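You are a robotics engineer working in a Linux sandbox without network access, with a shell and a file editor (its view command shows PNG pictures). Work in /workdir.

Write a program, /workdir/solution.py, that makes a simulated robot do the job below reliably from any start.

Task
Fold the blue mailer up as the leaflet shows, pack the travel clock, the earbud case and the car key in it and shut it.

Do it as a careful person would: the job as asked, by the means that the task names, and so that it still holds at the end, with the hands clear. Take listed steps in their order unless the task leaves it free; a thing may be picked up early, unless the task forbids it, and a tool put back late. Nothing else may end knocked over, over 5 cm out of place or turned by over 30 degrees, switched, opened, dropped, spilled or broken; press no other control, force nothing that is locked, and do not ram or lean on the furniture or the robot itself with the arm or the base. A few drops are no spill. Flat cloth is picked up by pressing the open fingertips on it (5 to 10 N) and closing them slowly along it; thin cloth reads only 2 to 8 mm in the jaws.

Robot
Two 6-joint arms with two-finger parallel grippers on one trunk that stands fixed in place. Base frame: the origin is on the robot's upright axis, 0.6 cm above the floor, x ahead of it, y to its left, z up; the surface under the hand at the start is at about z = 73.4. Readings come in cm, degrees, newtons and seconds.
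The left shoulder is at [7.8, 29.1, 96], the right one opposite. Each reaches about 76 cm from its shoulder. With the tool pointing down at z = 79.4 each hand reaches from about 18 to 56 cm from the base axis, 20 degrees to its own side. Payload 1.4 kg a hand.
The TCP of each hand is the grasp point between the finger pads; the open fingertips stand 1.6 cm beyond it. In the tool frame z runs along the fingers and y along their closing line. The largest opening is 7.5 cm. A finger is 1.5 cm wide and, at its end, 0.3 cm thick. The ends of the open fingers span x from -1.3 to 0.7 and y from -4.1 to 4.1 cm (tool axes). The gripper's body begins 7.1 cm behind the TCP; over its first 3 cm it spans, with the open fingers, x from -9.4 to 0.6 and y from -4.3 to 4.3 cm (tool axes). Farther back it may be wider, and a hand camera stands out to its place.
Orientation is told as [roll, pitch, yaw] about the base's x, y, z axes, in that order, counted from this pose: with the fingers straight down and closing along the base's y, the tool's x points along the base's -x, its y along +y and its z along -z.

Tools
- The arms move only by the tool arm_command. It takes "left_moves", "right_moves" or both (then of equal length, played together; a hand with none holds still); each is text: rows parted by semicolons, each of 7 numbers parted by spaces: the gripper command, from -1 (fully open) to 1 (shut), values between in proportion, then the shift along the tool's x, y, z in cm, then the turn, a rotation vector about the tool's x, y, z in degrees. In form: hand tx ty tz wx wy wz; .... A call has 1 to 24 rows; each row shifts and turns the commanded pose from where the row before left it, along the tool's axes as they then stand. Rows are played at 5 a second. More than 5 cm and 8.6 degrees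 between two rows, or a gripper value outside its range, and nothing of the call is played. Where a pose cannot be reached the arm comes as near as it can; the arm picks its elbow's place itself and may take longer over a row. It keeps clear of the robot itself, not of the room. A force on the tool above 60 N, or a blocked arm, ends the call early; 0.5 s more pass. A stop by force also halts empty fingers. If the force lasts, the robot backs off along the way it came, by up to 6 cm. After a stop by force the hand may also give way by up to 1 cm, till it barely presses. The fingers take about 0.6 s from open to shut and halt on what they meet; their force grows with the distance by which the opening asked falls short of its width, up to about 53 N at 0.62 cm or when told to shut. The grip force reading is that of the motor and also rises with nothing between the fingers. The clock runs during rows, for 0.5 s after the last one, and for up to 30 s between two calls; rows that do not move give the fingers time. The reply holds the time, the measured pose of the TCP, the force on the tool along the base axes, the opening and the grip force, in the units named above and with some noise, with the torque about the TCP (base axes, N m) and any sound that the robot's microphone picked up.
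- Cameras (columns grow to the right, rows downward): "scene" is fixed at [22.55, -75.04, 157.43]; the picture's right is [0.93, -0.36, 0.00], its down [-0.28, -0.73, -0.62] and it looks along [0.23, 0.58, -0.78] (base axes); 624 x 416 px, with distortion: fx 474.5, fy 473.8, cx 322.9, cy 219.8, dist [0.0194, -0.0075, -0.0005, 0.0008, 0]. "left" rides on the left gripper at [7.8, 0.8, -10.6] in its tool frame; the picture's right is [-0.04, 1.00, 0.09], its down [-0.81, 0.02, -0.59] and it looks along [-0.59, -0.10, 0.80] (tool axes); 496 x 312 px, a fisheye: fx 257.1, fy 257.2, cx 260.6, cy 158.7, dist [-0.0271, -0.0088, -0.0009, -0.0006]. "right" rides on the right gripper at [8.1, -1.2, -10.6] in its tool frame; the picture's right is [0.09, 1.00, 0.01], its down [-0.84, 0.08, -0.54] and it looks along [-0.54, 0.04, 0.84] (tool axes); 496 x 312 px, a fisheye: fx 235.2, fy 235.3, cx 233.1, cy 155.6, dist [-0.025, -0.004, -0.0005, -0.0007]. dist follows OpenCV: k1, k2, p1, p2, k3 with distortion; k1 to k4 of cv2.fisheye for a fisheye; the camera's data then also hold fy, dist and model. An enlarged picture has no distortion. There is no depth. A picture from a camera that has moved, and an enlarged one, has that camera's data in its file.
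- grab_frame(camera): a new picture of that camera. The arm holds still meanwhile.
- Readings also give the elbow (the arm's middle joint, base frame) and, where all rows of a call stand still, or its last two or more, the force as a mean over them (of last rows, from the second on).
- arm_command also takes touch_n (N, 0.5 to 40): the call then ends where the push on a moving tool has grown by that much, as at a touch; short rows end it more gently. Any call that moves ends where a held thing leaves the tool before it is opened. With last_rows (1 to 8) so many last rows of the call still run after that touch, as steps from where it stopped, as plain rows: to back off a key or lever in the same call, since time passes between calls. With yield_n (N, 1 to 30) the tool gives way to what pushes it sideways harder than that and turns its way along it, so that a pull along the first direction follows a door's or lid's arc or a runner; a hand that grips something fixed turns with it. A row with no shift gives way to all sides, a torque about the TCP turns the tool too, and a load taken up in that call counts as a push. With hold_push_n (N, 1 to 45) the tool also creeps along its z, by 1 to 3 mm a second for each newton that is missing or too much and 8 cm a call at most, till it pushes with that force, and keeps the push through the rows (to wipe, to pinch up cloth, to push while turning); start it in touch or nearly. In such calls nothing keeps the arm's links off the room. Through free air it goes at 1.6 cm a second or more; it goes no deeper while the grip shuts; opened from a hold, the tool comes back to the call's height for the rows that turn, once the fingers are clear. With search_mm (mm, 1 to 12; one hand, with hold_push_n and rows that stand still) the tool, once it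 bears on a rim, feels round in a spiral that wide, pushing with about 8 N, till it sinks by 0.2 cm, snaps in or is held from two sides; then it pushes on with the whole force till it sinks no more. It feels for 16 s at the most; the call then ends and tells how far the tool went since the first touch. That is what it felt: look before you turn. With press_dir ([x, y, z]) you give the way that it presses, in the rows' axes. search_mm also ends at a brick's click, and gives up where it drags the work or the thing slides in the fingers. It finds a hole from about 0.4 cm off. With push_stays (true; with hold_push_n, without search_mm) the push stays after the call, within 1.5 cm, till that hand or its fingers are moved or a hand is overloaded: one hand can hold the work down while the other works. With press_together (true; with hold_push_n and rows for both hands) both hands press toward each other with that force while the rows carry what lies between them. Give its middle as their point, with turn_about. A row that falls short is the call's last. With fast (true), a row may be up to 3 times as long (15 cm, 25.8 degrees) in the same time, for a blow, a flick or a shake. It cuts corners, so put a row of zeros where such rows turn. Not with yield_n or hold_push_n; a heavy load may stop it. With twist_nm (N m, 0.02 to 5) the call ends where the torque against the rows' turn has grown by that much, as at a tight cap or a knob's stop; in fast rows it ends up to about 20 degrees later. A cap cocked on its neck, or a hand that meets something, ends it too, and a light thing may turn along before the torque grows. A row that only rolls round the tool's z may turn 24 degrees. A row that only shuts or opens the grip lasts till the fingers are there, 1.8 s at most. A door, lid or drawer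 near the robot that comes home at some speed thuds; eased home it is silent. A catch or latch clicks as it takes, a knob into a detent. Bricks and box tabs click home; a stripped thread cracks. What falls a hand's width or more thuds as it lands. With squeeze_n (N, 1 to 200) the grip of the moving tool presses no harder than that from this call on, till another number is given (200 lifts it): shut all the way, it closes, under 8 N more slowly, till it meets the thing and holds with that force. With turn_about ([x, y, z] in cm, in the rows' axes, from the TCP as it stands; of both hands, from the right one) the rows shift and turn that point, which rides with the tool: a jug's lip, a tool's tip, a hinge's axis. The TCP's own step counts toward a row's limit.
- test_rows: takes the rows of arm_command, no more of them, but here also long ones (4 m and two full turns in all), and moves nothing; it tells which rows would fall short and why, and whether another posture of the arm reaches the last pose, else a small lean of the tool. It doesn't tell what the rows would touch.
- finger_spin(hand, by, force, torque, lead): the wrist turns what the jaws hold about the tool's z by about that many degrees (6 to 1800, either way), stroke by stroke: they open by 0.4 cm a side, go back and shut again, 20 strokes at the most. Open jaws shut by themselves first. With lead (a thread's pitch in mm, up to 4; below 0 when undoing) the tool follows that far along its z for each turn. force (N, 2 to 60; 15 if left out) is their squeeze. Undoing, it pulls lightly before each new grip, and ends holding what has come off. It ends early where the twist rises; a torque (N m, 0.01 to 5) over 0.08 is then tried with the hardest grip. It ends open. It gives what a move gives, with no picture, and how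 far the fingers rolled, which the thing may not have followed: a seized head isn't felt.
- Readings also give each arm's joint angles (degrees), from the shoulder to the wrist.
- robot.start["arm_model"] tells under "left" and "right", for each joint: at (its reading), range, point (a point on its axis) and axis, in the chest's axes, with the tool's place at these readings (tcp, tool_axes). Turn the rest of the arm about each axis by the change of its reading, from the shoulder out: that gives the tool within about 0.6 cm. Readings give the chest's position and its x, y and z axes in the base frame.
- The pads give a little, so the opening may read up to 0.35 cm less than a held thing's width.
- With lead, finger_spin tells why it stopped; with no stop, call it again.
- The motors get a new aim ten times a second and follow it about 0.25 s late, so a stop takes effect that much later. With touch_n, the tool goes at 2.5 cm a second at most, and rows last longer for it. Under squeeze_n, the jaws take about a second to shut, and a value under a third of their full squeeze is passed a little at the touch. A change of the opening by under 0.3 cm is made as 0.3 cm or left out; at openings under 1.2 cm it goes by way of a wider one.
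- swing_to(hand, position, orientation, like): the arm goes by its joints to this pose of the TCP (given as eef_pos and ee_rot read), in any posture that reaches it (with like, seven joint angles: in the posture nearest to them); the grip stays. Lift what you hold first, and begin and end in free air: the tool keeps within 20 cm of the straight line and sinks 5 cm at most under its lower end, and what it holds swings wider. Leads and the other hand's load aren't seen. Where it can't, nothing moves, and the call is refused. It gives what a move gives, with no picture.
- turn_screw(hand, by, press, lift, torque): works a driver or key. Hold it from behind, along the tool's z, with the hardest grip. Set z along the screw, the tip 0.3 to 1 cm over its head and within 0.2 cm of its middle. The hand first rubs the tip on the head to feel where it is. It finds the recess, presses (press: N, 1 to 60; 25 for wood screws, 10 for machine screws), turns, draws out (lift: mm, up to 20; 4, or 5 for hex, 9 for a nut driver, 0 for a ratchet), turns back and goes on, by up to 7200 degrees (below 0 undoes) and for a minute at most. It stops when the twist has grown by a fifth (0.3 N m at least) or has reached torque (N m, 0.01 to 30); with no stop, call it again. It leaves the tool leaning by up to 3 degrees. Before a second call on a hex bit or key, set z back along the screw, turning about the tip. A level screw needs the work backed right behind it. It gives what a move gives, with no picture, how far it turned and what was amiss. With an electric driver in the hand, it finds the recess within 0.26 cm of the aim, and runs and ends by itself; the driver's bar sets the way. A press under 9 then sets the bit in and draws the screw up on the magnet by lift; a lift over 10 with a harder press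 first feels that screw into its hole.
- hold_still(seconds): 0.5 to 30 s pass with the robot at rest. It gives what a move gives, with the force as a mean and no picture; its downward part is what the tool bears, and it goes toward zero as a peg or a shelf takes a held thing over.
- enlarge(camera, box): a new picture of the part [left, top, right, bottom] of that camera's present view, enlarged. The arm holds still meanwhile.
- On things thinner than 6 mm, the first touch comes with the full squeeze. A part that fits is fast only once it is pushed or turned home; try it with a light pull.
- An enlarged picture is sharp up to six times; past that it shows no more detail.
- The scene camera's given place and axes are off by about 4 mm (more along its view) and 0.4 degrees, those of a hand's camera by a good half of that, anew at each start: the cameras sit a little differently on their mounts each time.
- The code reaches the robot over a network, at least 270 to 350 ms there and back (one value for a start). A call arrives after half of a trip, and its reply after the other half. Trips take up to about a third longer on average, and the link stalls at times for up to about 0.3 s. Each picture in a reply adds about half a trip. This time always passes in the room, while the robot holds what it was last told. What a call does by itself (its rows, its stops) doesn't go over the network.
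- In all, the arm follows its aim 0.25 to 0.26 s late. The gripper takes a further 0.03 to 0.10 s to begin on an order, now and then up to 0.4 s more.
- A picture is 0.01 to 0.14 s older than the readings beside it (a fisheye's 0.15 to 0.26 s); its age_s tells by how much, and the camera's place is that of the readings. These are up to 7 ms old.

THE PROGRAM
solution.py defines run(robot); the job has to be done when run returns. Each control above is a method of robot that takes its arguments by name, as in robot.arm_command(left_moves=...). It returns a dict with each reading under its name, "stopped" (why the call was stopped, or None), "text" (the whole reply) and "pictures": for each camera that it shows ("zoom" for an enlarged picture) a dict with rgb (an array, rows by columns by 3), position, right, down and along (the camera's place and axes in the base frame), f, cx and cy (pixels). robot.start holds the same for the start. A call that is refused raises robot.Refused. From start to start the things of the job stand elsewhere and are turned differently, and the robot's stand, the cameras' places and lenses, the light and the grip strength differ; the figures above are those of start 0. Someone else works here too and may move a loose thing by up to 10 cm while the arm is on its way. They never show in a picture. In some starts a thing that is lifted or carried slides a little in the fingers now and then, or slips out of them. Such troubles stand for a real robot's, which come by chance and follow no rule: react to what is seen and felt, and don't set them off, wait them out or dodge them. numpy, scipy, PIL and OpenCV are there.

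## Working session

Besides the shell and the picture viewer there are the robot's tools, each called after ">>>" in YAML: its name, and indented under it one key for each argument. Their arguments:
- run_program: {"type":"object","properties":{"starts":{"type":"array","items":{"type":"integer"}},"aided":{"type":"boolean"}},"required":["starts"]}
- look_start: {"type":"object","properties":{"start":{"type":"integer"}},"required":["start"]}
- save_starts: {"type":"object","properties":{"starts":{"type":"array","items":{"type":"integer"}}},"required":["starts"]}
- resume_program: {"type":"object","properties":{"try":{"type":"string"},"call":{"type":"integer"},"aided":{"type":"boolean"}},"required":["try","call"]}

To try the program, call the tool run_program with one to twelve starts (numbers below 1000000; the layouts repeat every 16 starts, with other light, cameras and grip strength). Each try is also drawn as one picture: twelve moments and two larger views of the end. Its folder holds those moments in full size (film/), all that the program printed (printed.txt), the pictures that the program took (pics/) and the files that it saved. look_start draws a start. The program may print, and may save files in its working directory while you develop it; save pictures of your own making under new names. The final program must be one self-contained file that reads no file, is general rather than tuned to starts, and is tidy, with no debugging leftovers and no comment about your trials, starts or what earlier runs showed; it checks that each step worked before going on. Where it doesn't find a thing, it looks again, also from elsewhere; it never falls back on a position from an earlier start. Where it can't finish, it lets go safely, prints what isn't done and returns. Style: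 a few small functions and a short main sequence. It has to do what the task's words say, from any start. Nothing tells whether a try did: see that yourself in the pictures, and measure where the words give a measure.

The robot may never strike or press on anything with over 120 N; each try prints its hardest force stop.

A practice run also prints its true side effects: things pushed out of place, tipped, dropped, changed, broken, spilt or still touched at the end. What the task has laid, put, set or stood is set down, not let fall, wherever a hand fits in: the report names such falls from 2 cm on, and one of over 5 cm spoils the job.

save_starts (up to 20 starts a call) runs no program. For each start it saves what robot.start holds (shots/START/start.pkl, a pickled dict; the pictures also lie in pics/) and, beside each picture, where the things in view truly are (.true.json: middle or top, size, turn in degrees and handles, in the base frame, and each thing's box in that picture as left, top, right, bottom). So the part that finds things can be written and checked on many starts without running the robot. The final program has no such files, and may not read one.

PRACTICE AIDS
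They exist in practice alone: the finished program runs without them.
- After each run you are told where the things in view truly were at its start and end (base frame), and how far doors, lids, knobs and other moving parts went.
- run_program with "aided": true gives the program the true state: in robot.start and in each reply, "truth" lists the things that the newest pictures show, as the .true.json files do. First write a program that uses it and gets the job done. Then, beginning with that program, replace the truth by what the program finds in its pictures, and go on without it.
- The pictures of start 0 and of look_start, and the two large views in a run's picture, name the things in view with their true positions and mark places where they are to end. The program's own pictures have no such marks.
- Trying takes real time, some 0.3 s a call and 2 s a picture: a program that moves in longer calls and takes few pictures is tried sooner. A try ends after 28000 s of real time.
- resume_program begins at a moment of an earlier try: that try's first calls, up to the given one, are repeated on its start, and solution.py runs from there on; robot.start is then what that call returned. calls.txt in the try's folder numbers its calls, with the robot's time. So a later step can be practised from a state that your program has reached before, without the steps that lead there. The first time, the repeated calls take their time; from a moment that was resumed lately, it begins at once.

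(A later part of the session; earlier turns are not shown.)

```bash
cd /workdir; cat src/7_fold.py src/9_main.py
```

```text
# ---------------------------------------------------------------- laying the blank ready

LAID, SIDEWAYS, HALF_TURNED, FACING = (39, -1, 1), (38.5, -1, 7), (43, -1, -45), (39.5, 0, -90)  # stations of the mailer: x, y, yaw
# Inner corners of the outline in which a fingertip can push: u, v and the range of the ways that it can push.
NOOKS = [(15.5, 6.3, 180, 270), (15.5, -6.3, 90, 180), (11.2, 12.6, 140, 260), (8.8, 23.6, 180, 255), (0, -11.7, 45, 90)]


def pushes():
    """Pushes on the flat blank, in complex numbers: the nook, the way, and the blank's turn and shift along the push."""
    middle, gyration, rows = 6.3j, 14., []
    for (u, v, first, last), share, side, length in product(NOOKS, np.linspace(0, 1, 7), (1, -1), (2, 4, 7, 11, 16)):
        nook, way = complex(side * u, v), cs(first + share * (last - first)) @ [side, 1j]
        centre = middle + 1j * way * gyration ** 2 / ((np.conj(nook - middle) * way).imag + 1e-6)
        turns = np.exp(1j * np.linspace(0, length, 6) / abs(nook - centre) * np.sign((np.conj(nook - centre) * way).imag))
        rows.append((nook, way, turns, centre * (1 - turns)))
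    return map(np.array, zip(*rows))


def flat(T):
    return complex(*T[:2, 0]), complex(*T[:2, 3])


def at_station(c, station, far=2.5, angle=7):
    return (distance(c.box, c.station(*station)) < [far, angle]).all()


def shove(c):
    """Make the first of the two pushes that bring the flat blank nearest to its station."""
    nooks, ways, turns, shifts = pushes()
    (turn, shift), (goal_turn, goal_shift), rim = flat(c.box), flat(c.station(*LAID)), OUTLINE[::12, :2] @ [1, 1j]
    limit = max(62.5 + c.ahead, (turn * rim + shift).real.max())

    def outcome(turn, shift):
        tips, turn, shift = shift + turn * (turns * nooks[:, None] + shifts), turn * turns, shift + turn * shifts
        trouble = np.maximum(0, (turn[..., None] * rim + shift[..., None]).real.max((1, 2)) - limit) * 2
        trouble += 99 * ((np.hypot(tips.real - 6, np.abs(tips.imag) - 30) > 60) | (tips.real < 24) | (on_table(c, tips) < 3)).any(1)
        trouble += 9 * np.maximum(0, 6 - on_table(c, shift + 6.3j * turn)[:, -1])
        off = np.abs(shift - goal_shift + 6.3j * (turn - goal_turn))[:, -1], 16 * np.angle(turn[:, -1] / goal_turn)
        return turn[:, -1], shift[:, -1], tips, trouble, np.hypot(*off)
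    next_turns, next_shifts, tips, trouble, miss = outcome(turn, shift)
    after = [np.add(*outcome(t, s)[3:]).min() if bad < 99 else 0 for t, s, bad in zip(next_turns, next_shifts, trouble)]
    for i in np.argsort(trouble + .5 * miss + np.minimum(miss, np.add(after, 1)))[:60]:
        entry = tips[i, 0] + 2.2 * turn * clearest_way(nooks[i])
        path = [(entry, 5, 0), (entry, 1, 0), (entry, -.15, 3)] + [(tip, -.15, 3) for tip in tips[i]]
        options = [(hand, [key([p.real, p.imag, c.level + z], lean * unit([6 - entry.real, 30 * SIDE[hand] - entry.imag]), head, push=(0, 0, -f))
                           for p, z, f in path]) for hand, lean, head in product(HANDS, (0, -12, 15, 30), range(0, 360, 30))]
        hand, keys = max(options, key=lambda o: min(3, c.ease(o[0], *o[1][::2])) - 20 * o[1][0].pose[2, 2])
        if c.ease(hand, *keys) > 0:
            c.travel(hand, keys[0])
            c.go(hand, *keys[1:3], step=1.5, wait=2)
            pull = 3 * turn * ways[i] * turns[i]
            c.go(hand, *[k._replace(push=(f.real, f.imag, -3)) for k, f in zip(keys[3:], pull)], step=1.2, wait=1)
            c.box = pose([next_shifts[i].real, next_shifts[i].imag, c.level], [0, 0, np.angle(next_turns[i], deg=True)])
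            return c.let_go(hand)
    raise Stuck('no hand gets at the blank')


def clearest_way(nook):
    ways = np.exp(1j * np.radians(np.arange(0, 360, 10)))
    points = np.c_[(nook + 2.2 * ways).real, (nook + 2.2 * ways).imag]
    return ways[np.min([outside(p.corners, points) for p in PANELS.values()], 0).argmax()]


# ---------------------------------------------------------------- ways to handle the card

def pin(c, role, point, lean, force, what='card'):
    """Hold the card down with a fingertip."""
    if c.held[c.hand(role)]:
        c.let_go(role)
    c.travel(role, key([*point, 7], lean, 180))
    c.go(role, *[key([*point, z], lean, 180) for z in (2, 1, .5)],
         *[key([*point, .15], lean, 180, push=(0, 0, -f)) for f in np.linspace(0, force, 4)], wait=1)
    c.held[c.hand(role)] = what


def unpin(c, role, point, lean):
    c.go(role, *[key([*point, z], lean, 180) for z in (0, 0, 1, 8)])
    c.held[c.hand(role)] = None


def prise(c, role, hinge, out, length, head, push, lift=5):
    """Bend a flat panel up: a fingertip presses on its cut edge and takes it along by friction."""
    way = cs(out)

    def at(far, z, along=0, up=0):
        return key([*(hinge + far * way), z], 7 * way, head, 4, np.sign(cs(head - 90) @ way), [*along * way, up])
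    c.travel(role, at(length + .5, 6))
    c.go(role, at(length + .5, 1), wait=1)
    c.go(role, *[at(length + .5, -.15, 0, -7)] * 2, *[at(length, -.15, *-f) for f in np.linspace((6, 7), (push, 5), 5)], step=.5, wait=1)
    c.go(role, *[at(*(length * cs(a) - [0, .15]), *(lift * min(1, a / 20) * cs(a + 90) - push * cs(a)))
                 for a in 65 * np.linspace(0, 1, 20) ** 2], wait=1)
    c.go(role, at(*(length + 2.5) * cs(45)), at(length + 2, 9))


def grip(hinge, out, head, slant, angle, far=3, gap=0, rise=None):
    """The jaws round a panel that stands up by this angle, that far from its hinge; rise is the tool's own angle."""
    way, tilt = cs(out), 90 - (angle if rise is None else rise)
    T = pose(np.add(hinge, far * np.r_[cs(angle)[0] * way, cs(angle)[1]]), [-tilt * way[1], tilt * way[0], 0])
    return on(T, key([0, 0, 0], slant * cs(head), head, gap))


def pinch(c, role, name, handle, angle, least_rise=33):
    rise = max(least_rise, angle)
    c.travel(role, grip(*handle, angle + 6, 9.5, 3.5, rise + 6))
    c.go(role, *[grip(*handle, angle + up, far, gap, rise) for up, far, gap in ((0, 7.5, 3.5), (1, 5, 2.7), (3, 3, 1.7), (3, 3, 0))],
         step=1.3, wait=3, squeeze_n=200)
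    c.check_grip(role, name)


def carry(c, role, k, station):
    """Slide the mailer to a station, or as far toward it as the hand can go."""
    by = change(c.box, c.station(*station))
    boxes = [changed(c.box, s * by) for s in np.linspace(0, 1, 9)]
    while len(boxes) > 1 and c.ease(role, k, box=boxes[-1]) < -.5:
        boxes.pop()
    c.go(c.hand(role), *[c.placed(role, shifted(k, 0, 0, .25), box) for box in boxes], step=2, turn=5, wait=1)
    c.box = boxes[-1]
    c.check_grip(role, c.held[c.hand(role)])


# ---------------------------------------------------------------- the front and the back wall

FRONT_HANDLE, FRONT_HOLD = ((-2, -5.9, 0), -90, 180, 12), ((-4.8, -5.9, 0), -90, 180, 35)
BASE_PIN = (-2, -3.5), (-8, -46)


def flap_handle(back):
    return (-1, *([5.9, 0] + 17.77 * cs(back))), 90, 180, 6


def prise_front(c):
    pin(c, 'l', (-3, -.3), (-5, 30), 32)
    prise(c, 'r', np.array([-3, -5.9]), -90, 6.29, 180, 15)
    unpin(c, 'l', (-3, -.3), (-5, 30))
    c.expect({'front': 28})


def prise_flap(c):
    pin(c, 'r', (-1.5, 18.5), (-6, -33), 32)
    prise(c, 'l', np.array([-1.5, 23.67]), 90, 5.76, 180, 13)
    unpin(c, 'r', (-1.5, 18.5), (-6, -33))
    c.expect({'flap': 28})


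def raise_back(c):
    """Pull the back wall up by the lid's flap. The base stays pinned, as the lid's weight would now tip it over."""
    start = max(0, c.angle('back') + .65 * c.angle('lid'))
    pinch(c, 'l', 'flap', flap_handle(start), sum(map(c.angle, ('back', 'lid', 'flap'))))
    if c.held[c.hand('r')] != 'base':
        carry(c, 'l', grip(*flap_handle(start), 33 + .47 * start), SIDEWAYS)
        c.expect({'flap': 32})
        c.look()
        pin(c, 'r', *BASE_PIN, 20, 'base')
    c.go('l', *[grip(*flap_handle(b), 33 + .47 * b)._replace(push=[0, *(1.3 * cs(b + 90) + np.interp(b, [30, 90], [5, 2]) * cs(b))])
                for b in np.linspace(start, 130, 23)], step=2, wait=1)
    c.go('l', *[shifted(grip(*flap_handle(b), 50 + .3 * b), 0, 0, .5) for b in np.linspace(120, 62, 8)],
         *[grip(*flap_handle(62), 70, far, gap) for far, gap in ((3, 1.5), (3, 3), (3, 4), (9, 4))])
    c.held[c.hand('l')] = None
    c.expect({'back': 55, 'lid': -2, 'flap': 3})


def crease_back(c):
    """Bend the back wall nearly flat onto the base, so that it springs back to upright."""
    def at(angle, force=0, off=0):
        return key(spot('back', [angle], -2, 11.2, -.3) + [0, off, .4 * off], (-5, np.interp(angle, [55, 135], [62, 12])), 180,
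                   push=(0, -.2 * force, -force))
    start = min(75, c.angle('back'))
    c.travel('l', at(start - 15, off=3))
    if c.held[c.hand('r')] != 'base':
        pin(c, 'r', *BASE_PIN, 20, 'base')
    c.go('l', *[at(a) for a in np.linspace(start - 15, 132, 12)])
    c.go('l', *[at(*step) for step in ((143, 6), (150, 16), (157, 22), (163, 25))], step=.3, wait=2)
    c.go('l', *[at(a) for a in np.linspace(145, 65, 12)], at(65, off=8))
    unpin(c, 'r', *BASE_PIN)
    c.expect({'back': 88, 'lid': -12, 'back ear+': -40, 'back ear-': -40})


def raise_front(c):
    """Crease the front wall, and begin to turn the mailer by it toward the robot."""
    pinch(c, 'r', 'front wall', FRONT_HANDLE, c.angle('front'))
    c.go('r', *[shifted(grip(*FRONT_HANDLE, a), 0, 0, .3) for a in (*np.linspace(max(33, c.angle('front')), 105, 12), 105, 90, 75, 60)])
    carry(c, 'r', grip(*FRONT_HANDLE, 57), HALF_TURNED)
    c.let_go('r')
    c.expect({'front': 54})


def face_robot(c):
    """Bring the mailer before the robot by its front wall, with the hand and grip that get it farthest."""
    release_front(c)
    angle, by = c.angle('front'), change(c.box, c.station(*FACING))

    def merit(option):
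        role, handle = option
        eases = [c.ease(role, grip(*handle, angle + 6, 9.5), grip(*handle, angle))]
        eases += [c.ease(role, grip(*handle, max(angle, 80)), box=changed(c.box, s * by)) for s in np.linspace(0, 1, 7)]
        return np.minimum.accumulate(np.clip(eases, -.5, 1)).sum()
    role, handle = max(((role, ((-s * u, -5.9, 0), -90, 90 + 90 * s, slant)) for role, s, (u, slant) in
                        product('lr', (1, -1), ((2, 12), (4, 22), (4.8, 34), (0, 0)))), key=merit)
    pinch(c, role, 'front wall', handle, angle)
    c.go(role, *[grip(*handle, a) for a in np.linspace(angle, max(angle, 80), 5)])
    carry(c, role, grip(*handle, max(angle, 80)), FACING)
    c.go(role, *[grip(*handle, a) for a in np.linspace(max(angle, 80), max(angle, 62), 4)])
    c.let_go(role)


# ---------------------------------------------------------------- the ears and the side walls

# The tool's lean (u, v) and heading at an ear's angle.
EAR_POSTURES = {'back': [(-37, 60, 4, -70), (0, 60, 2, -75), (45, 50, -10, -90), (90, 38, -35, -105), (130, 25, -45, -95)],
                'front': [(0, 15, -28, -160), (45, 30, -20, -130), (90, 30, -15, -135), (120, 30, 0, -165), (150, 35, 3, -170)]}


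def release_front(c):
    """End the hold on the front wall. While no side wall keeps it up, it is eased down first."""
    for hand in HANDS:
        if c.held[hand] == 'mailer':
            if max(c.angle('outer+'), c.angle('outer-')) < 80:
                c.go(hand, *[on(about(apply(c.box, [0, -5.9, 0]), a * c.box[:3, 0]), c.grasp) for a in np.linspace(0, 32, 5)])
                c.expect({'front': 52})
            c.let_go(hand)
            c.look()


def hold_front(c, force=4):
    """The left hand holds the front wall upright, and by it the mailer."""
    hand = c.hand('l')
    if c.held[hand] != 'mailer' or c.arms.gap(hand) < .1:
        release_front(c)
        pinch(c, 'l', 'front wall', FRONT_HOLD, c.angle('front'), 60)
        c.go('l', *[grip(*FRONT_HOLD, a)._replace(push=(0, 0, -4)) for a in np.linspace(max(60, c.angle('front')), 90, 5)], wait=1)
        c.expect({'front': 89})
        if not at_station(c, FACING, 1.3, 3):
            carry(c, 'l', grip(*FRONT_HOLD, 90), FACING)
        c.held[hand], c.grasp = 'mailer', c.placed('l', grip(*FRONT_HOLD, 90))
        c.go(hand, c.grasp._replace(push=(0, 0, -min(force, 10))), wait=1)
        c.look()
    c.go(hand, c.grasp._replace(push=(0, 0, -force)))


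def fold_ear(c, wall):
    """Sweep an ear round with the fingertips, so far that it springs back to a right angle."""
    name, postures, way = wall + ' ear+', np.array(EAR_POSTURES[wall]), 1 if wall == 'back' else -1

    def at(angle, off=0, away=0):
        *lean, head = [np.interp(angle, postures[:, 0], column) for column in postures.T[1:]]
        v, u = off * cs(max(angle, 0))
        return key(spot(name, [np.clip(c.angle(wall), 80, 88), angle], 13.9, 8.9 * way, -.5) + [u + away, v * way, .6 * away], lean, head)
    hold_front(c)
    start = np.clip(c.angle(name), -50, 70)
    c.travel('r', at(start, 2.8, 6))
    c.go('r', at(start, 2.8), wait=1)
    c.go('r', *[at(a) for a in np.linspace(start, 152, 16)], wait=2)
    c.go('r', *[at(a) for a in np.linspace(135, 75, 4)], at(75, 0, 8))
    c.expect({name: 82})


def side_handle(outer):
    return np.insert([9.83, 0] + 6.99 * cs(outer), 1, -1.5), 0, -90, 15


def prise_side(c):
    hold_front(c, 20)
    prise(c, 'r', np.array([16.82, -1.5]), 0, 6.14, -90, 12, 3)
    hold_front(c)
    c.expect({'outer+': 4, 'inner+': 14})


def raise_side(c):
    hold_front(c)
    outer, rise = c.angle('outer+'), sum(map(c.angle, ('outer+', 'top+', 'inner+')))
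    pinch(c, 'r', 'side flap', side_handle(outer), rise)
    c.go('r', *[grip(*side_handle(o), e) for o, e in np.linspace((outer, max(33, rise)), (85, 85), 9)], wait=1)
    c.go('r', *[grip(*side_handle(o), 80) for o in (65, 45)], *[grip(*side_handle(45), 80, far, 4) for far in (3, 3, 9)])
    c.held[c.hand('r')] = None
    c.expect({'outer+': 34, 'inner+': 27})


def nudge_back(c):
    """Set the back wall upright by a push on the lid's wing."""
    def at(angle, away=0):
        return key(spot('back', [angle], 12.3, 19.3, -.4) + [away, 0, 0], (45, -8), -90)
    hold_front(c)
    start = c.angle('back') + c.angle('lid') / 2 - 13
    c.travel('r', at(start, 5))
    c.go('r', *[at(a) for a in (start, *np.linspace(start, 92, 6), 92, 80)], at(80, 5))
    c.expect({'back': 91})


def roll_side(c):
    """Push the side flap up and over the ears, and gather it between the jaws."""
    def at(outer, top, inner, far, lean, gap=None, off=0):
        point = spot('inner+', [outer, top, inner], 16.82 + far, -1.5, -.25 - off)
        return key(point, (lean, -28), -90, 10.05 - point[0] if gap is None else gap, 1)
    outer, inner = c.angle('outer+'), c.angle('top+') + c.angle('inner+')
    c.travel('r', shifted(at(outer, 0, inner, 3, 55, 0, 2), 3, 0, 3))
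    c.go('r', at(outer, 0, inner, 3, 55, 0, 2),
         *[at(outer + (90 - outer) * s, 0, inner, 3 - .8 * s, 55 - 35 * s, 4.5 * s * s) for s in np.linspace(0, 1, 7)])
    c.go('r', *[at(90, 78 * s, inner + (57 - inner) * min(1, 2 * s), 2.2 + 2.2 * s, 20 - 26 * s, 4.5) for s in np.linspace(0, 1, 10)])
    c.go('r', *[at(90, 78 - 10 * s, 57 + 55 * s, 4.4 - .7 * s, 6 * s * s - 6) for s in np.linspace(0, 1, 9)], wait=1)


def lock_side(c):
    """Roll the side wall over, squeeze it flat and press its tabs home with the palm."""
    def astride(z, gap):
        return key([9.5, -1.5, z], (0, -28), -90, gap)

    def palm(z, gap, force=0):
        return key([9.5, 3, z], (0, -47), -90, gap, push=(0, 0, -force))
    hold_front(c, 5)
    c.arms.heard = ''
    if c.angle('outer+') < 75:
        roll_side(c)
    else:
        c.travel('r', shifted(astride(10, 7), -2, 0, 0))
        c.go('r', shifted(astride(3.5, 7), -2, 0, 0), step=1.5)
    c.go('r', astride(2.8, 0), wait=3, squeeze_n=200)
    c.expect({'outer+': 45, 'top+': 25, 'inner+': 65})
    c.check_grip('r', 'side wall', .4, 1.3)
    c.go('r', *[astride(2.8, 1.7)] * 3, palm(2.4, 1.7), step=1)
    c.go('r', palm(2.4, 0), wait=5, squeeze_n=6)
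    for z, force in ((1.7, 0), (1.3, 4), (1.1, 10), (1.1, 16), (1.1, 21), (1.1, 27)):
        if c.arms.heard.count('click') < 2:
            c.go('r', palm(z, 0, force), step=.3, wait=1)
    c.go('r', palm(1.5, 0), *[palm(1.7, 3)] * 3, palm(5, 3), astride(9, 3), squeeze_n=200)
    c.held[c.hand('r')] = None
    c.expect({'outer+': 90, 'top+': 80, 'inner+': 100, 'front ear+': 90, 'back ear+': 90})


# ---------------------------------------------------------------- the job

Step = namedtuple('Step', 'what done do')


def work(c, *steps, tries=4):
    """Again and again do the first of the steps that the cameras do not show as done."""
    counts = dict.fromkeys(steps, 0)
    while step := next((s for s in steps if not s.done()), None):
        counts[step] += 1
        if counts[step] > tries:
            raise Stuck('could not ' + step.what)
        try:
            step.do(c)
        except Stuck as why:
            print('To %s: %s' % (step.what, why))
            withdraw(c, keep=('mailer', 'base'))
        c.look()


def withdraw(c, keep=()):
    for hand in map(c.hand, 'rl'):
        if c.held[hand] not in keep and (c.held[hand] or c.arms.pose(hand)[2, 3] < c.level + 21):
            c.let_go(hand)


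def bent(c, least, *names):
    return lambda: sum(map(c.angle, names)) > least


def facing(c):
    return Step('turn the mailer to the robot', lambda: at_station(c, FACING), face_robot)


def lay_ready(c):
    c.mirrored = bool(abs(yaw_of(c.box)) > 90)
    for name in SLOTS:
        work(c, Step('move the %s out of the way' % name, lambda: fairway(c).query(c.things[name].place)[0] > 7, lambda c: put_aside(c, name)), tries=8)
    work(c, Step('slide the blank into reach', lambda: at_station(c, LAID, 2.5, 6), shove), tries=12)


def raise_walls(c):
    work(c, Step('lift the front wall', bent(c, 15, 'front'), prise_front))
    work(c, Step("lift the lid's flap", bent(c, 15, 'back', 'lid', 'flap'), prise_flap),
         Step('raise the back wall', bent(c, 36, 'back'), raise_back),
         Step('crease the back wall', lambda: c.angle('back') > 75 and 'base' not in c.held.values(), crease_back))
    work(c, Step('raise the front wall', bent(c, 42, 'front'), raise_front), facing(c))


def ear_steps(c):
    return [Step('fold the %s ear' % wall, bent(c, 65, wall + ' ear+'), lambda c, wall=wall: fold_ear(c, wall)) for wall in ('back', 'front')]


def upright(c, least):
    return Step('set the back wall upright', lambda: c.angle('back') > least or max(c.angle('outer+'), c.angle('outer-')) > 75, nudge_back)


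def fold_ears(c):
    for c.mirrored in (c.mirrored, not c.mirrored):
        work(c, facing(c), *ear_steps(c), upright(c, 76))


def lock_sides(c):
    for c.mirrored in (c.mirrored, not c.mirrored):
        work(c, facing(c), Step('lift the side flap', bent(c, 11, 'outer+', 'top+', 'inner+'), prise_side),
             Step('raise the side wall', bent(c, 20, 'outer+'), raise_side), upright(c, 86),
             Step('lock the side wall', bent(c, 255, 'outer+', 'top+', 'inner+'), lock_side))


def pack_things(c):
    work(c, facing(c), *[Step('pack the ' + name, lambda name=name: packed(c, name), lambda c, name=name: pack(c, name)) for name in SLOTS], tries=8)


def close_lid(c):
    for c.mirrored in (c.mirrored, not c.mirrored):
        work(c, facing(c), Step("fold the lid's wing", bent(c, 80, 'wing+'), fold_wing))
    work(c, Step("crease the lid's flap", bent(c, 35, 'flap'), crease_flap), Step('shut the lid', bent(c, 174, 'back', 'lid'), shut))


STAGES = (('find the mailer', calibrate), ('find the three things', survey), ('lay the blank ready', lay_ready),
          ('raise the front and back walls', raise_walls), ('fold the ears in', fold_ears), ('lock the side walls', lock_sides),
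          ('pack the three things', pack_things), ('shut the lid', close_lid))


def run(robot):
    c = Cell(robot)
    for index, (_, stage) in enumerate(STAGES):
        try:
            stage(c)
        except Stuck as why:
            print('Stopped: %s. Not done: %s.' % (why, '; '.join(what for what, _ in STAGES[index:])))
            return withdraw(c)
    print('The mailer is folded, packed and shut.')
```

```bash
cd /workdir; cat src/0_head.py src/1_arm.py src/2_mailer.py
```

```text
"""Fold the blue mailer, pack the clock, the earbud case and the key in it, and shut it.

Lengths are in cm, angles in degrees, forces in N. Poses are 4 x 4 matrices. The mailer's frame has its origin in
the middle of its base, u along the front wall, v toward the lid and z up. The folding steps are written for a
left hand 'l' and a right hand 'r'; with Cell.mirrored set they are played as their mirror image.
"""
from collections import namedtuple
from itertools import product

import cv2
import numpy as np
from scipy.ndimage import map_coordinates
from scipy.optimize import least_squares
from scipy.spatial import cKDTree
from scipy.spatial.transform import Rotation


class Stuck(Exception):
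    """A step did not go as planned."""


# ---------------------------------------------------------------- geometry

MIRROR_X = np.diag([-1., 1, 1, 1])
MIRROR_Y = np.diag([1., -1, 1, 1])


def cs(angle):
    return np.array([np.cos(np.radians(angle)), np.sin(np.radians(angle))])


def unit(v):
    return np.asarray(v, float) / (np.linalg.norm(v, axis=-1, keepdims=True) + 1e-12)


def pose(place=(0, 0, 0), turn=(0, 0, 0)):
    T = np.eye(4)
    T[:3, :3], T[:3, 3] = cv2.Rodrigues(np.radians(np.asarray(turn, float)))[0], place
    return T


def about(point, turn):
    T = pose(point, turn)
    T[:3, 3] -= T[:3, :3] @ point
    return T


def looking(eye, target):
    """A frame at the eye with its z toward the target and its y level."""
    ray = unit(np.subtract(target, eye))
    T = pose(eye)
    T[:3, 1], T[:3, 2] = unit(np.cross([0, 0, 1], ray)), ray
    T[:3, 0] = np.cross(T[:3, 1], ray)
    return T


def inv(T):
    return np.linalg.inv(T)


def apply(T, points):
    return np.asarray(points, float) @ T[:3, :3].T + T[:3, 3]


def yaw_of(T):
    return np.degrees(np.arctan2(T[1, 0], T[0, 0]))


def numbers(T):
    """The shift and the rotation vector of a pose."""
    return np.concatenate([T[:3, 3], Rotation.from_matrix(T[:3, :3]).as_rotvec(degrees=True)])


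def change(A, B):
    """The shift and the turn that lead from A to B, in the outer axes."""
    return np.concatenate([B[:3, 3] - A[:3, 3], numbers(B @ inv(A))[3:]])


def changed(A, by):
    return pose(by[:3]) @ about(A[:3, 3], by[3:]) @ A


def distance(A, B):
    """How far and by what angle two poses are apart."""
    return np.linalg.norm(change(A, B).reshape(2, 3), axis=1)


# ---------------------------------------------------------------- the arm's model

HANDS = ('left', 'right')
SIDE = {'left': 1, 'right': -1}
DOWN = np.diag([-1., 1, -1, 1])
TIP = np.array([-.3, 0, 1.6])
LOWEST, HIGHEST = np.array([[-148, -88, 22, -88, 2, -118], [173, 118, 175, 88, 178, 118]])
STIFFNESS = np.array([206, 226, 257, 11, 11, 8.4])  # of the joints, N m per radian
# The left arm at the joint angles REST: axes, points on them, the links' masses and their centres, the tool.
REST = np.array([0, 0, 90, 90, 90, 0])
AXES = np.array([[0., 0, -1], [0, 1, 0], [0, 1, 0], [0, 1, 0], [1, 0, 0], [0, 0, 1]])
PIVOTS = np.array([[6, 30, 96], [8, 30, 96], [8, 30, 122.4], [32.5, 30, 128.4], [32.5, 30, 121], [32.5, 30, 121]])
MASSES = np.array([0, 1.4, 1, .45, .4, .6])
CENTRES = np.array([[6, 30, 96], [8, 30, 109], [20, 30, 127], [35, 30, 122], [32.5, 30, 118], [32, 30, 113]])
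TOOL = pose([28.11, 30, 104.37]) @ DOWN
# Balls that fill the arm: (link, x, y, z, radius) at REST, and (finger, x, y, z, radius) in the tool's frame.
ARM_BALLS = np.array([(4, 32.5, 30, 121, 3.8), (3, 39.3, 30, 121, 4), (3, 32.5, 30, 128.4, 4.2)]
                     + [(2, x, 30, 128.4, 3.6) for x in (27, 22, 17, 12)])
TOOL_BALLS = np.array([(f, x, f * y, z, r) for f in (-1, 1) for x, y, z, r in
                       [(-.3, 0, 1, .6), (-1.2, .3, -.5, 1.3), (-2, .7, -2.8, 2), (-2, 1.3, -5.3, 2.2), (-6.5, 1.3, -5.5, 2.4)]]
                      + [(0, x, y, -7.7, 2.6) for x in (-1.5, -7.4) for y in (-2.3, 2.3)]
                      + [(0, -4.4, 0, -11, 3.2), (0, 3, 0, -12, 1), (0, 8.4, 0, -11.7, 2.2)])
RADII = np.r_[TOOL_BALLS[:, 4], ARM_BALLS[:, 4]]


def joints(hand, T):
    """The joint angles that give this pose of the tool."""
    if hand == 'right':
        T = MIRROR_Y @ T @ MIRROR_Y
    x, y, z, place = T[:3].T
    wrist = place - 16.63 * z - 4.39 * x - PIVOTS[0]
    swing = np.arctan2(wrist[1], wrist[0])
    out, side = np.array([np.cos(swing), np.sin(swing), 0]), np.array([-np.sin(swing), np.cos(swing), 0])
    pitch = np.arctan2(z @ out, z[2]) % (2 * np.pi)
    fifth = out * np.cos(pitch) - [0, 0, np.sin(pitch)]
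    far, up = wrist @ out - 2 - 7.4 * np.sin(pitch), wrist[2] - 7.4 * np.cos(pitch)
    cosine = (far ** 2 + up ** 2 - 26.4 ** 2 - 25.22 ** 2) / (2 * 26.4 * 25.22)
    bend = np.arccos(np.clip(cosine, -1, 1)) - max(cosine - 1, 0)
    shoulder = np.arctan2(far, up) - np.arctan2(25.22 * np.sin(bend), 26.4 + 25.22 * np.cos(bend))
    elbow = bend + np.arctan2(6, 24.5)
    return np.degrees([-swing, shoulder, elbow, pitch - shoulder - elbow, np.arccos(np.clip(-z @ side, -1, 1)),
                       np.arctan2(fifth @ y, fifth @ x)])


def links(q):
    """How each link of the left arm has moved from REST."""
    moves = [np.eye(4)]
    for axis, pivot, angle in zip(AXES, PIVOTS, q - REST):
        moves.append(moves[-1] @ about(pivot, axis * angle))
    return np.array(moves[1:])


def carried(moves, points):
    return np.einsum('nij,nj->ni', moves[:, :3, :3], points) + moves[:, :3, 3]


def tool_pose(hand, q):
    T = links(q)[-1] @ TOOL
    return MIRROR_Y @ T @ MIRROR_Y if hand == 'right' else T


def true_pose(hand, read, error):
    """Where the tool truly is. error holds the joints' offsets, their sag under load and the shoulder's offset."""
    q = joints(hand, read)
    moves = links(q)
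    pivots, beyond = carried(moves, PIVOTS), np.triu(MASSES)
    axes = carried(moves, PIVOTS + AXES) - pivots
    lever = beyond @ carried(moves, CENTRES) - beyond.sum(1)[:, None] * pivots
    load = .0981 * (lever[:, 0] * axes[:, 1] - lever[:, 1] * axes[:, 0])
    return pose(error[12:15]) @ about([30, 0, 80], error[15:18]) @ tool_pose(hand, q + error[:6] + error[6:12] * load) \
        @ inv(tool_pose(hand, q)) @ read


def pressing(hand, T, force):
    """The pose to command so that the soft joints press with this force when the fingertip is held at T."""
    if not np.any(force):
        return T
    q = joints(hand, T)
    A = tool_pose(hand, q)
    levers = np.array([apply(tool_pose(hand, q + .1 * d), TIP) - apply(A, TIP) for d in np.eye(6)]) / np.radians(10)
    return tool_pose(hand, q + np.degrees(levers @ force / STIFFNESS)) @ inv(A) @ T


def margin(hand, T, offsets=0):
    q = joints(hand, T) - offsets
    return min((q - LOWEST).min(), (HIGHEST - q).min())


def eased(hand, T, need=3):
    """T, tilted about the fingertip as far as the joints' limits ask for."""
    for _ in range(16):
        now, tip = margin(hand, T), apply(T, TIP)
        if now >= need:
            break
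        slope = np.array([margin(hand, about(tip, turn) @ T) - now for turn in np.eye(3) * .2]) / .2
        T = about(tip, unit(slope) * min(1.5, (need + .2 - now) / (np.linalg.norm(slope) + 1e-6))) @ T
    return T


def balls(hand, T, gap):
    arm = carried(links(joints(hand, T))[ARM_BALLS[:, 0].astype(int)], ARM_BALLS[:, 1:4]) * [1, SIDE[hand], 1]
    return np.vstack([apply(T, TOOL_BALLS[:, 1:4] + TOOL_BALLS[:, :1] * [0, gap / 2, 0]), arm])


def room_to_chest(B):
    plate = np.linalg.norm(np.maximum(np.abs(B - [3, 0, 81.5]) - [14, 41, 3.5], 0), axis=1)
    shoulder = np.hypot(np.maximum(np.hypot(B[:, 0] - 6, np.abs(B[:, 1]) - 30) - 5.5, 0), np.maximum(B[:, 2] - 100, 0))
    return (np.minimum(plate, shoulder) - RADII).min()


def room_between(A, B):
    return (np.linalg.norm(A[:, None] - B, axis=2) - RADII - RADII[:, None]).min()


def between(hand, A, B, step, turn):
    """Poses on the way from A to B. Through a wide turn the tool goes round the way that the joints do."""
    by, (far, angle) = change(A, B), distance(A, B)
    count = max(1, int(np.ceil(max(far / step, angle / turn))))
    shares = np.arange(1, count + 1) / count
    if angle < 40:
        return [changed(A, s * by) for s in shares]
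    first, last, way = joints(hand, A), joints(hand, B), [A]
    for s in np.linspace(0, 1, count * 4 // 3 + 1)[1:-1]:
        T = tool_pose(hand, first + s * (last - first))
        T[:3, 3] = A[:3, 3] + s * by[:3]
        way += between(hand, way[-1], T, step, turn)
    return way[1:] + between(hand, way[-1], B, step, turn)


# ---------------------------------------------------------------- moving the arms

Key = namedtuple('Key', 'pose gap push', defaults=(0, (0, 0, 0)))


def key(point, lean=(0, 0), head=-90, gap=0, finger=0, push=(0, 0, 0)):
    """A pose by its fingertips' place (finger +-1: one finger's), the tool's lean and the way its camera stands out."""
    T = pose(point, [-lean[1], lean[0], 0]) @ pose(turn=[0, 0, head + 180]) @ DOWN
    return Key(T @ pose(-TIP - [0, finger * gap / 2, 0]), gap, push)


def on(T, k):
    return k._replace(pose=T @ k.pose)


def shifted(k, *by):
    return on(pose(by), k)


def opened(k, gap):
    return Key(k.pose, gap)


def drawn_back(k, by):
    return Key(k.pose @ pose([0, 0, -by]), k.gap)


class Arms:
    """Both arms, told and read in true poses of the base frame."""

    def __init__(self, robot):
        self.robot, self.reply, self.heard = robot, robot.start, ''
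        self.aim = {h: Key(self.read(h), min(7.5, self.gap(h))) for h in HANDS}
        self.error = {'left': np.zeros(24), 'right': np.zeros(24), 'scene': np.zeros(6)}
        self.trim = {h: np.zeros(6) for h in HANDS}

    def read(self, hand):
        turn = Rotation.from_euler('xyz', self.reply[hand + '_ee_rot'], degrees=True).as_rotvec(degrees=True)
        return pose(self.reply[hand + '_eef_pos'], turn) @ DOWN

    def pose(self, hand):
        return true_pose(hand, self.read(hand), self.error[hand])

    def gap(self, hand):
        return max(0., self.reply[hand + '_finger_gap'])

    def command(self, hand, k):
        T = k.pose
        for _ in range(3):
            T = T @ inv(true_pose(hand, T, self.error[hand])) @ k.pose
        return eased(hand, changed(pressing(hand, T, k.push), self.trim[hand]))

    def plan(self, hand, keys, step, turn):
        rows = [self.aim[hand]]
        for k in keys:
            way = between(hand, rows[-1].pose, self.command(hand, k), step, turn)
            rows += map(Key, [eased(hand, T) for T in way], np.linspace(rows[-1].gap, k.gap, len(way) + 1)[1:])
        if min(margin(hand, row.pose) for row in rows[1:]) < 0:
            raise Stuck('a pose is out of reach')
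        return rows[1:]

    def move(self, paths, step=3, turn=8, wait=0, **options):
        """Lead each hand through its list of keys. Returns whether a touch that was asked for ended the move."""
        plans = {h: self.plan(h, keys, step, turn) for h, keys in paths.items()}
        todo = [{h: rows[min(i, len(rows) - 1)] for h, rows in plans.items()} for i in range(max(map(len, plans.values())) + wait)]
        while todo:
            todo = self.play(todo, options)
            stopped = self.reply['stopped'] or ''
            if 'as was asked' in stopped:
                return True
            if 'out of reach' in self.reply['text'] or stopped and 'left the tool' not in stopped:
                raise Stuck(stopped or 'the arm fell short')
        return False

    def sync(self, hand):
        """In free air the tool rests at its commanded pose; bring the record of that pose in line with it."""
        off = change(self.aim[hand].pose, self.read(hand))
        share = 1 if (np.abs(off) > np.repeat([.5, 1.3], 3)).any() else .2
        self.aim[hand] = Key(changed(self.aim[hand].pose, share * off), self.aim[hand].gap)

    def play(self, todo, options):
        """Send as many rows as one call takes, and return those that are still to be played."""
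        rows = [self.aim]
        for row in todo:
            last = rows[-1]
            count = int(max((distance(last[h].pose, k.pose) / [4.9, 8.5]).max() for h, k in row.items())) + 1
            rows += [{h: Key(changed(last[h].pose, change(last[h].pose, k.pose) * (i + 1) / count), k.gap) for h, k in row.items()}
                     for i in range(count)]
        done = min(24, len(rows) - 1)
        moves = {h + '_moves': '; '.join(row_text(a[h], b[h]) for a, b in zip(rows[:done], rows[1:])) for h in todo[0]}
        try:
            self.reply = self.robot.arm_command(**moves, **options)
        except self.robot.Refused as why:
            raise Stuck('the robot refused a move (%s)' % why) from None
        self.heard += self.reply.get('heard') or ''
        if not self.reply['stopped'] and 'out of reach' not in self.reply['text']:
            self.aim = {**self.aim, **rows[done]}
            return rows[done + 1:]
        told = self.reply['text'].partition('stopped in row ')[2].split()
        if told and told[0].isdigit():
            done = min(done, int(told[0]))
        self.aim = {**self.aim, **{h: Key(self.read(h), k.gap) for h, k in rows[done].items()}}
        return rows[done:]


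def row_text(a, b):
    return ' '.join('%.4f' % v for v in (np.clip(1 - b.gap / 3.75, -1, 1), *numbers(inv(a.pose) @ b.pose)))


# ---------------------------------------------------------------- the mailer's model

Panel = namedtuple('Panel', 'parent pivot axis corners')


def cut_blank():
    """The panels of the flat blank. The names of the paired ones end in + or -, after the sign of their u."""
    def both(half):
        return np.array(half + [(-u, v) for u, v in half[::-1]])

    panels = {'base': Panel(None, (0, 0), (0, 0), both([(9.83, -5.9), (9.83, 5.9)])),
              'front': Panel('base', (0, -5.9), (-1, 0), both([(9.48, -12.19), (9.48, -5.9)])),
              'back': Panel('base', (0, 5.9), (1, 0), both([(9.48, 5.9), (9.48, 12.21)])),
              'lid': Panel('back', (0, 12.21), (1, 0), both([(8.72, 12.21), (8.72, 23.67)])),
              'flap': Panel('lid', (0, 23.67), (1, 0), both([(8.26, 23.67), (8.26, 27.3), (7.97, 28.35), (7.1, 29.18), (6.05, 29.43)]))}
    ear = np.array([(9.48, 6.24), (14.6, 6.24), (15.03, 6.66), (15.03, 10.44), (12.5, 11.84), (9.48, 12)])
    wing = [(8.69, 12.54), (9.6, 12.67), (10.6, 13.08), (11.7, 13.95), (13, 15.45), (14.14, 17.38), (14.14, 21.15), (8.69, 23.03)]
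    for sign, s in (('+', 1), ('-', -1)):
        for name, parent, corners in (
                ('front ear', 'front', ear[::-1] * [1, -1]), ('back ear', 'back', ear), ('wing', 'lid', wing),
                ('outer', 'base', [(9.83, -6.06), (16.12, -6.06), (16.12, 6.06), (9.83, 6.06)]),
                ('top', 'outer' + sign, [(16.12, -5.66), (16.82, -5.63), (16.82, 5.63), (16.12, 5.66)]),
                ('inner', 'top' + sign, [(16.82, -5.63), (22.96, -5.32), (22.96, 5.32), (16.82, 5.63)])):
            panels[name + sign] = Panel(parent, (s * corners[0][0], 0), (0, -s), (np.array(corners) * [s, 1])[::s])
    return panels


def rim_of(corners, spacing):
    """Points along a polygon, each with its outward normal."""
    points, normals = [], []
    for a, b in zip(corners, np.roll(corners, -1, 0)):
        count = max(1, round(np.linalg.norm(b - a) / spacing))
        points += [[*(a + (b - a) * (i + .5) / count), 0] for i in range(count)]
        normals += [unit([b[1] - a[1], a[0] - b[0], 0])] * count
    return np.array(points), np.array(normals)


def outside(corners, points):
    """How far points lie outside a convex polygon; negative within it."""
    normals = unit((np.roll(corners, -1, 0) - corners)[:, ::-1] * [1, -1])
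    return (points[..., :2] @ normals.T - (corners * normals).sum(1)).max(-1)


def outline_of(panels):
    points, normals = map(np.vstack, zip(*[rim_of(p.corners, .4) for p in panels]))
    free = np.min([outside(p.corners, points + d * normals) for p in panels for d in (.2, .9)], 0) > .1
    return points[free], normals[free]


def fill_of(corners):
    grid = np.array(list(product(range(-23, 24), range(-12, 30), [0])))
    return np.vstack([grid[outside(corners, grid) < -.3], rim_of(corners, 1)[0]])


def turn_of(panel):
    """The parts of a hinge's turn that go with 1, with its angle's cosine and with its sine."""
    none, quarter, half = [about([*panel.pivot, 0], np.array([*panel.axis, 0]) * angle) for angle in (0, 90, 180)]
    return np.dstack([none + half, none - half, 2 * quarter - none - half]) / 2


PANELS = cut_blank()
HINGES = list(PANELS)[1:]
TURNS = {name: turn_of(PANELS[name]) for name in HINGES}
OUTLINE, OUTWARD = outline_of(PANELS.values())
FILL = {name: fill_of(p.corners) for name, p in PANELS.items()}


def folded(angles):
    """Where the angles of the hinges, in their order, take the panels."""
    frames = {'base': np.eye(4)}
    for name, angle in zip(HINGES, np.radians(angles)):
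        frames[name] = frames[PANELS[name].parent] @ (TURNS[name] @ [1, np.cos(angle), np.sin(angle)])
    return np.array(list(frames.values()))


def fold(name, angles):
    return folded([angles.get(hinge, 0) for hinge in HINGES])[list(PANELS).index(name)]


def spot(name, angles, *point):
    """A point of the flat blank after folding; angles lists those of the hinges from the base out to its panel."""
    chain = [name]
    while len(chain) < len(angles):
        chain.insert(0, PANELS[chain[0]].parent)
    return apply(fold(name, dict(zip(chain, angles))), point)
```

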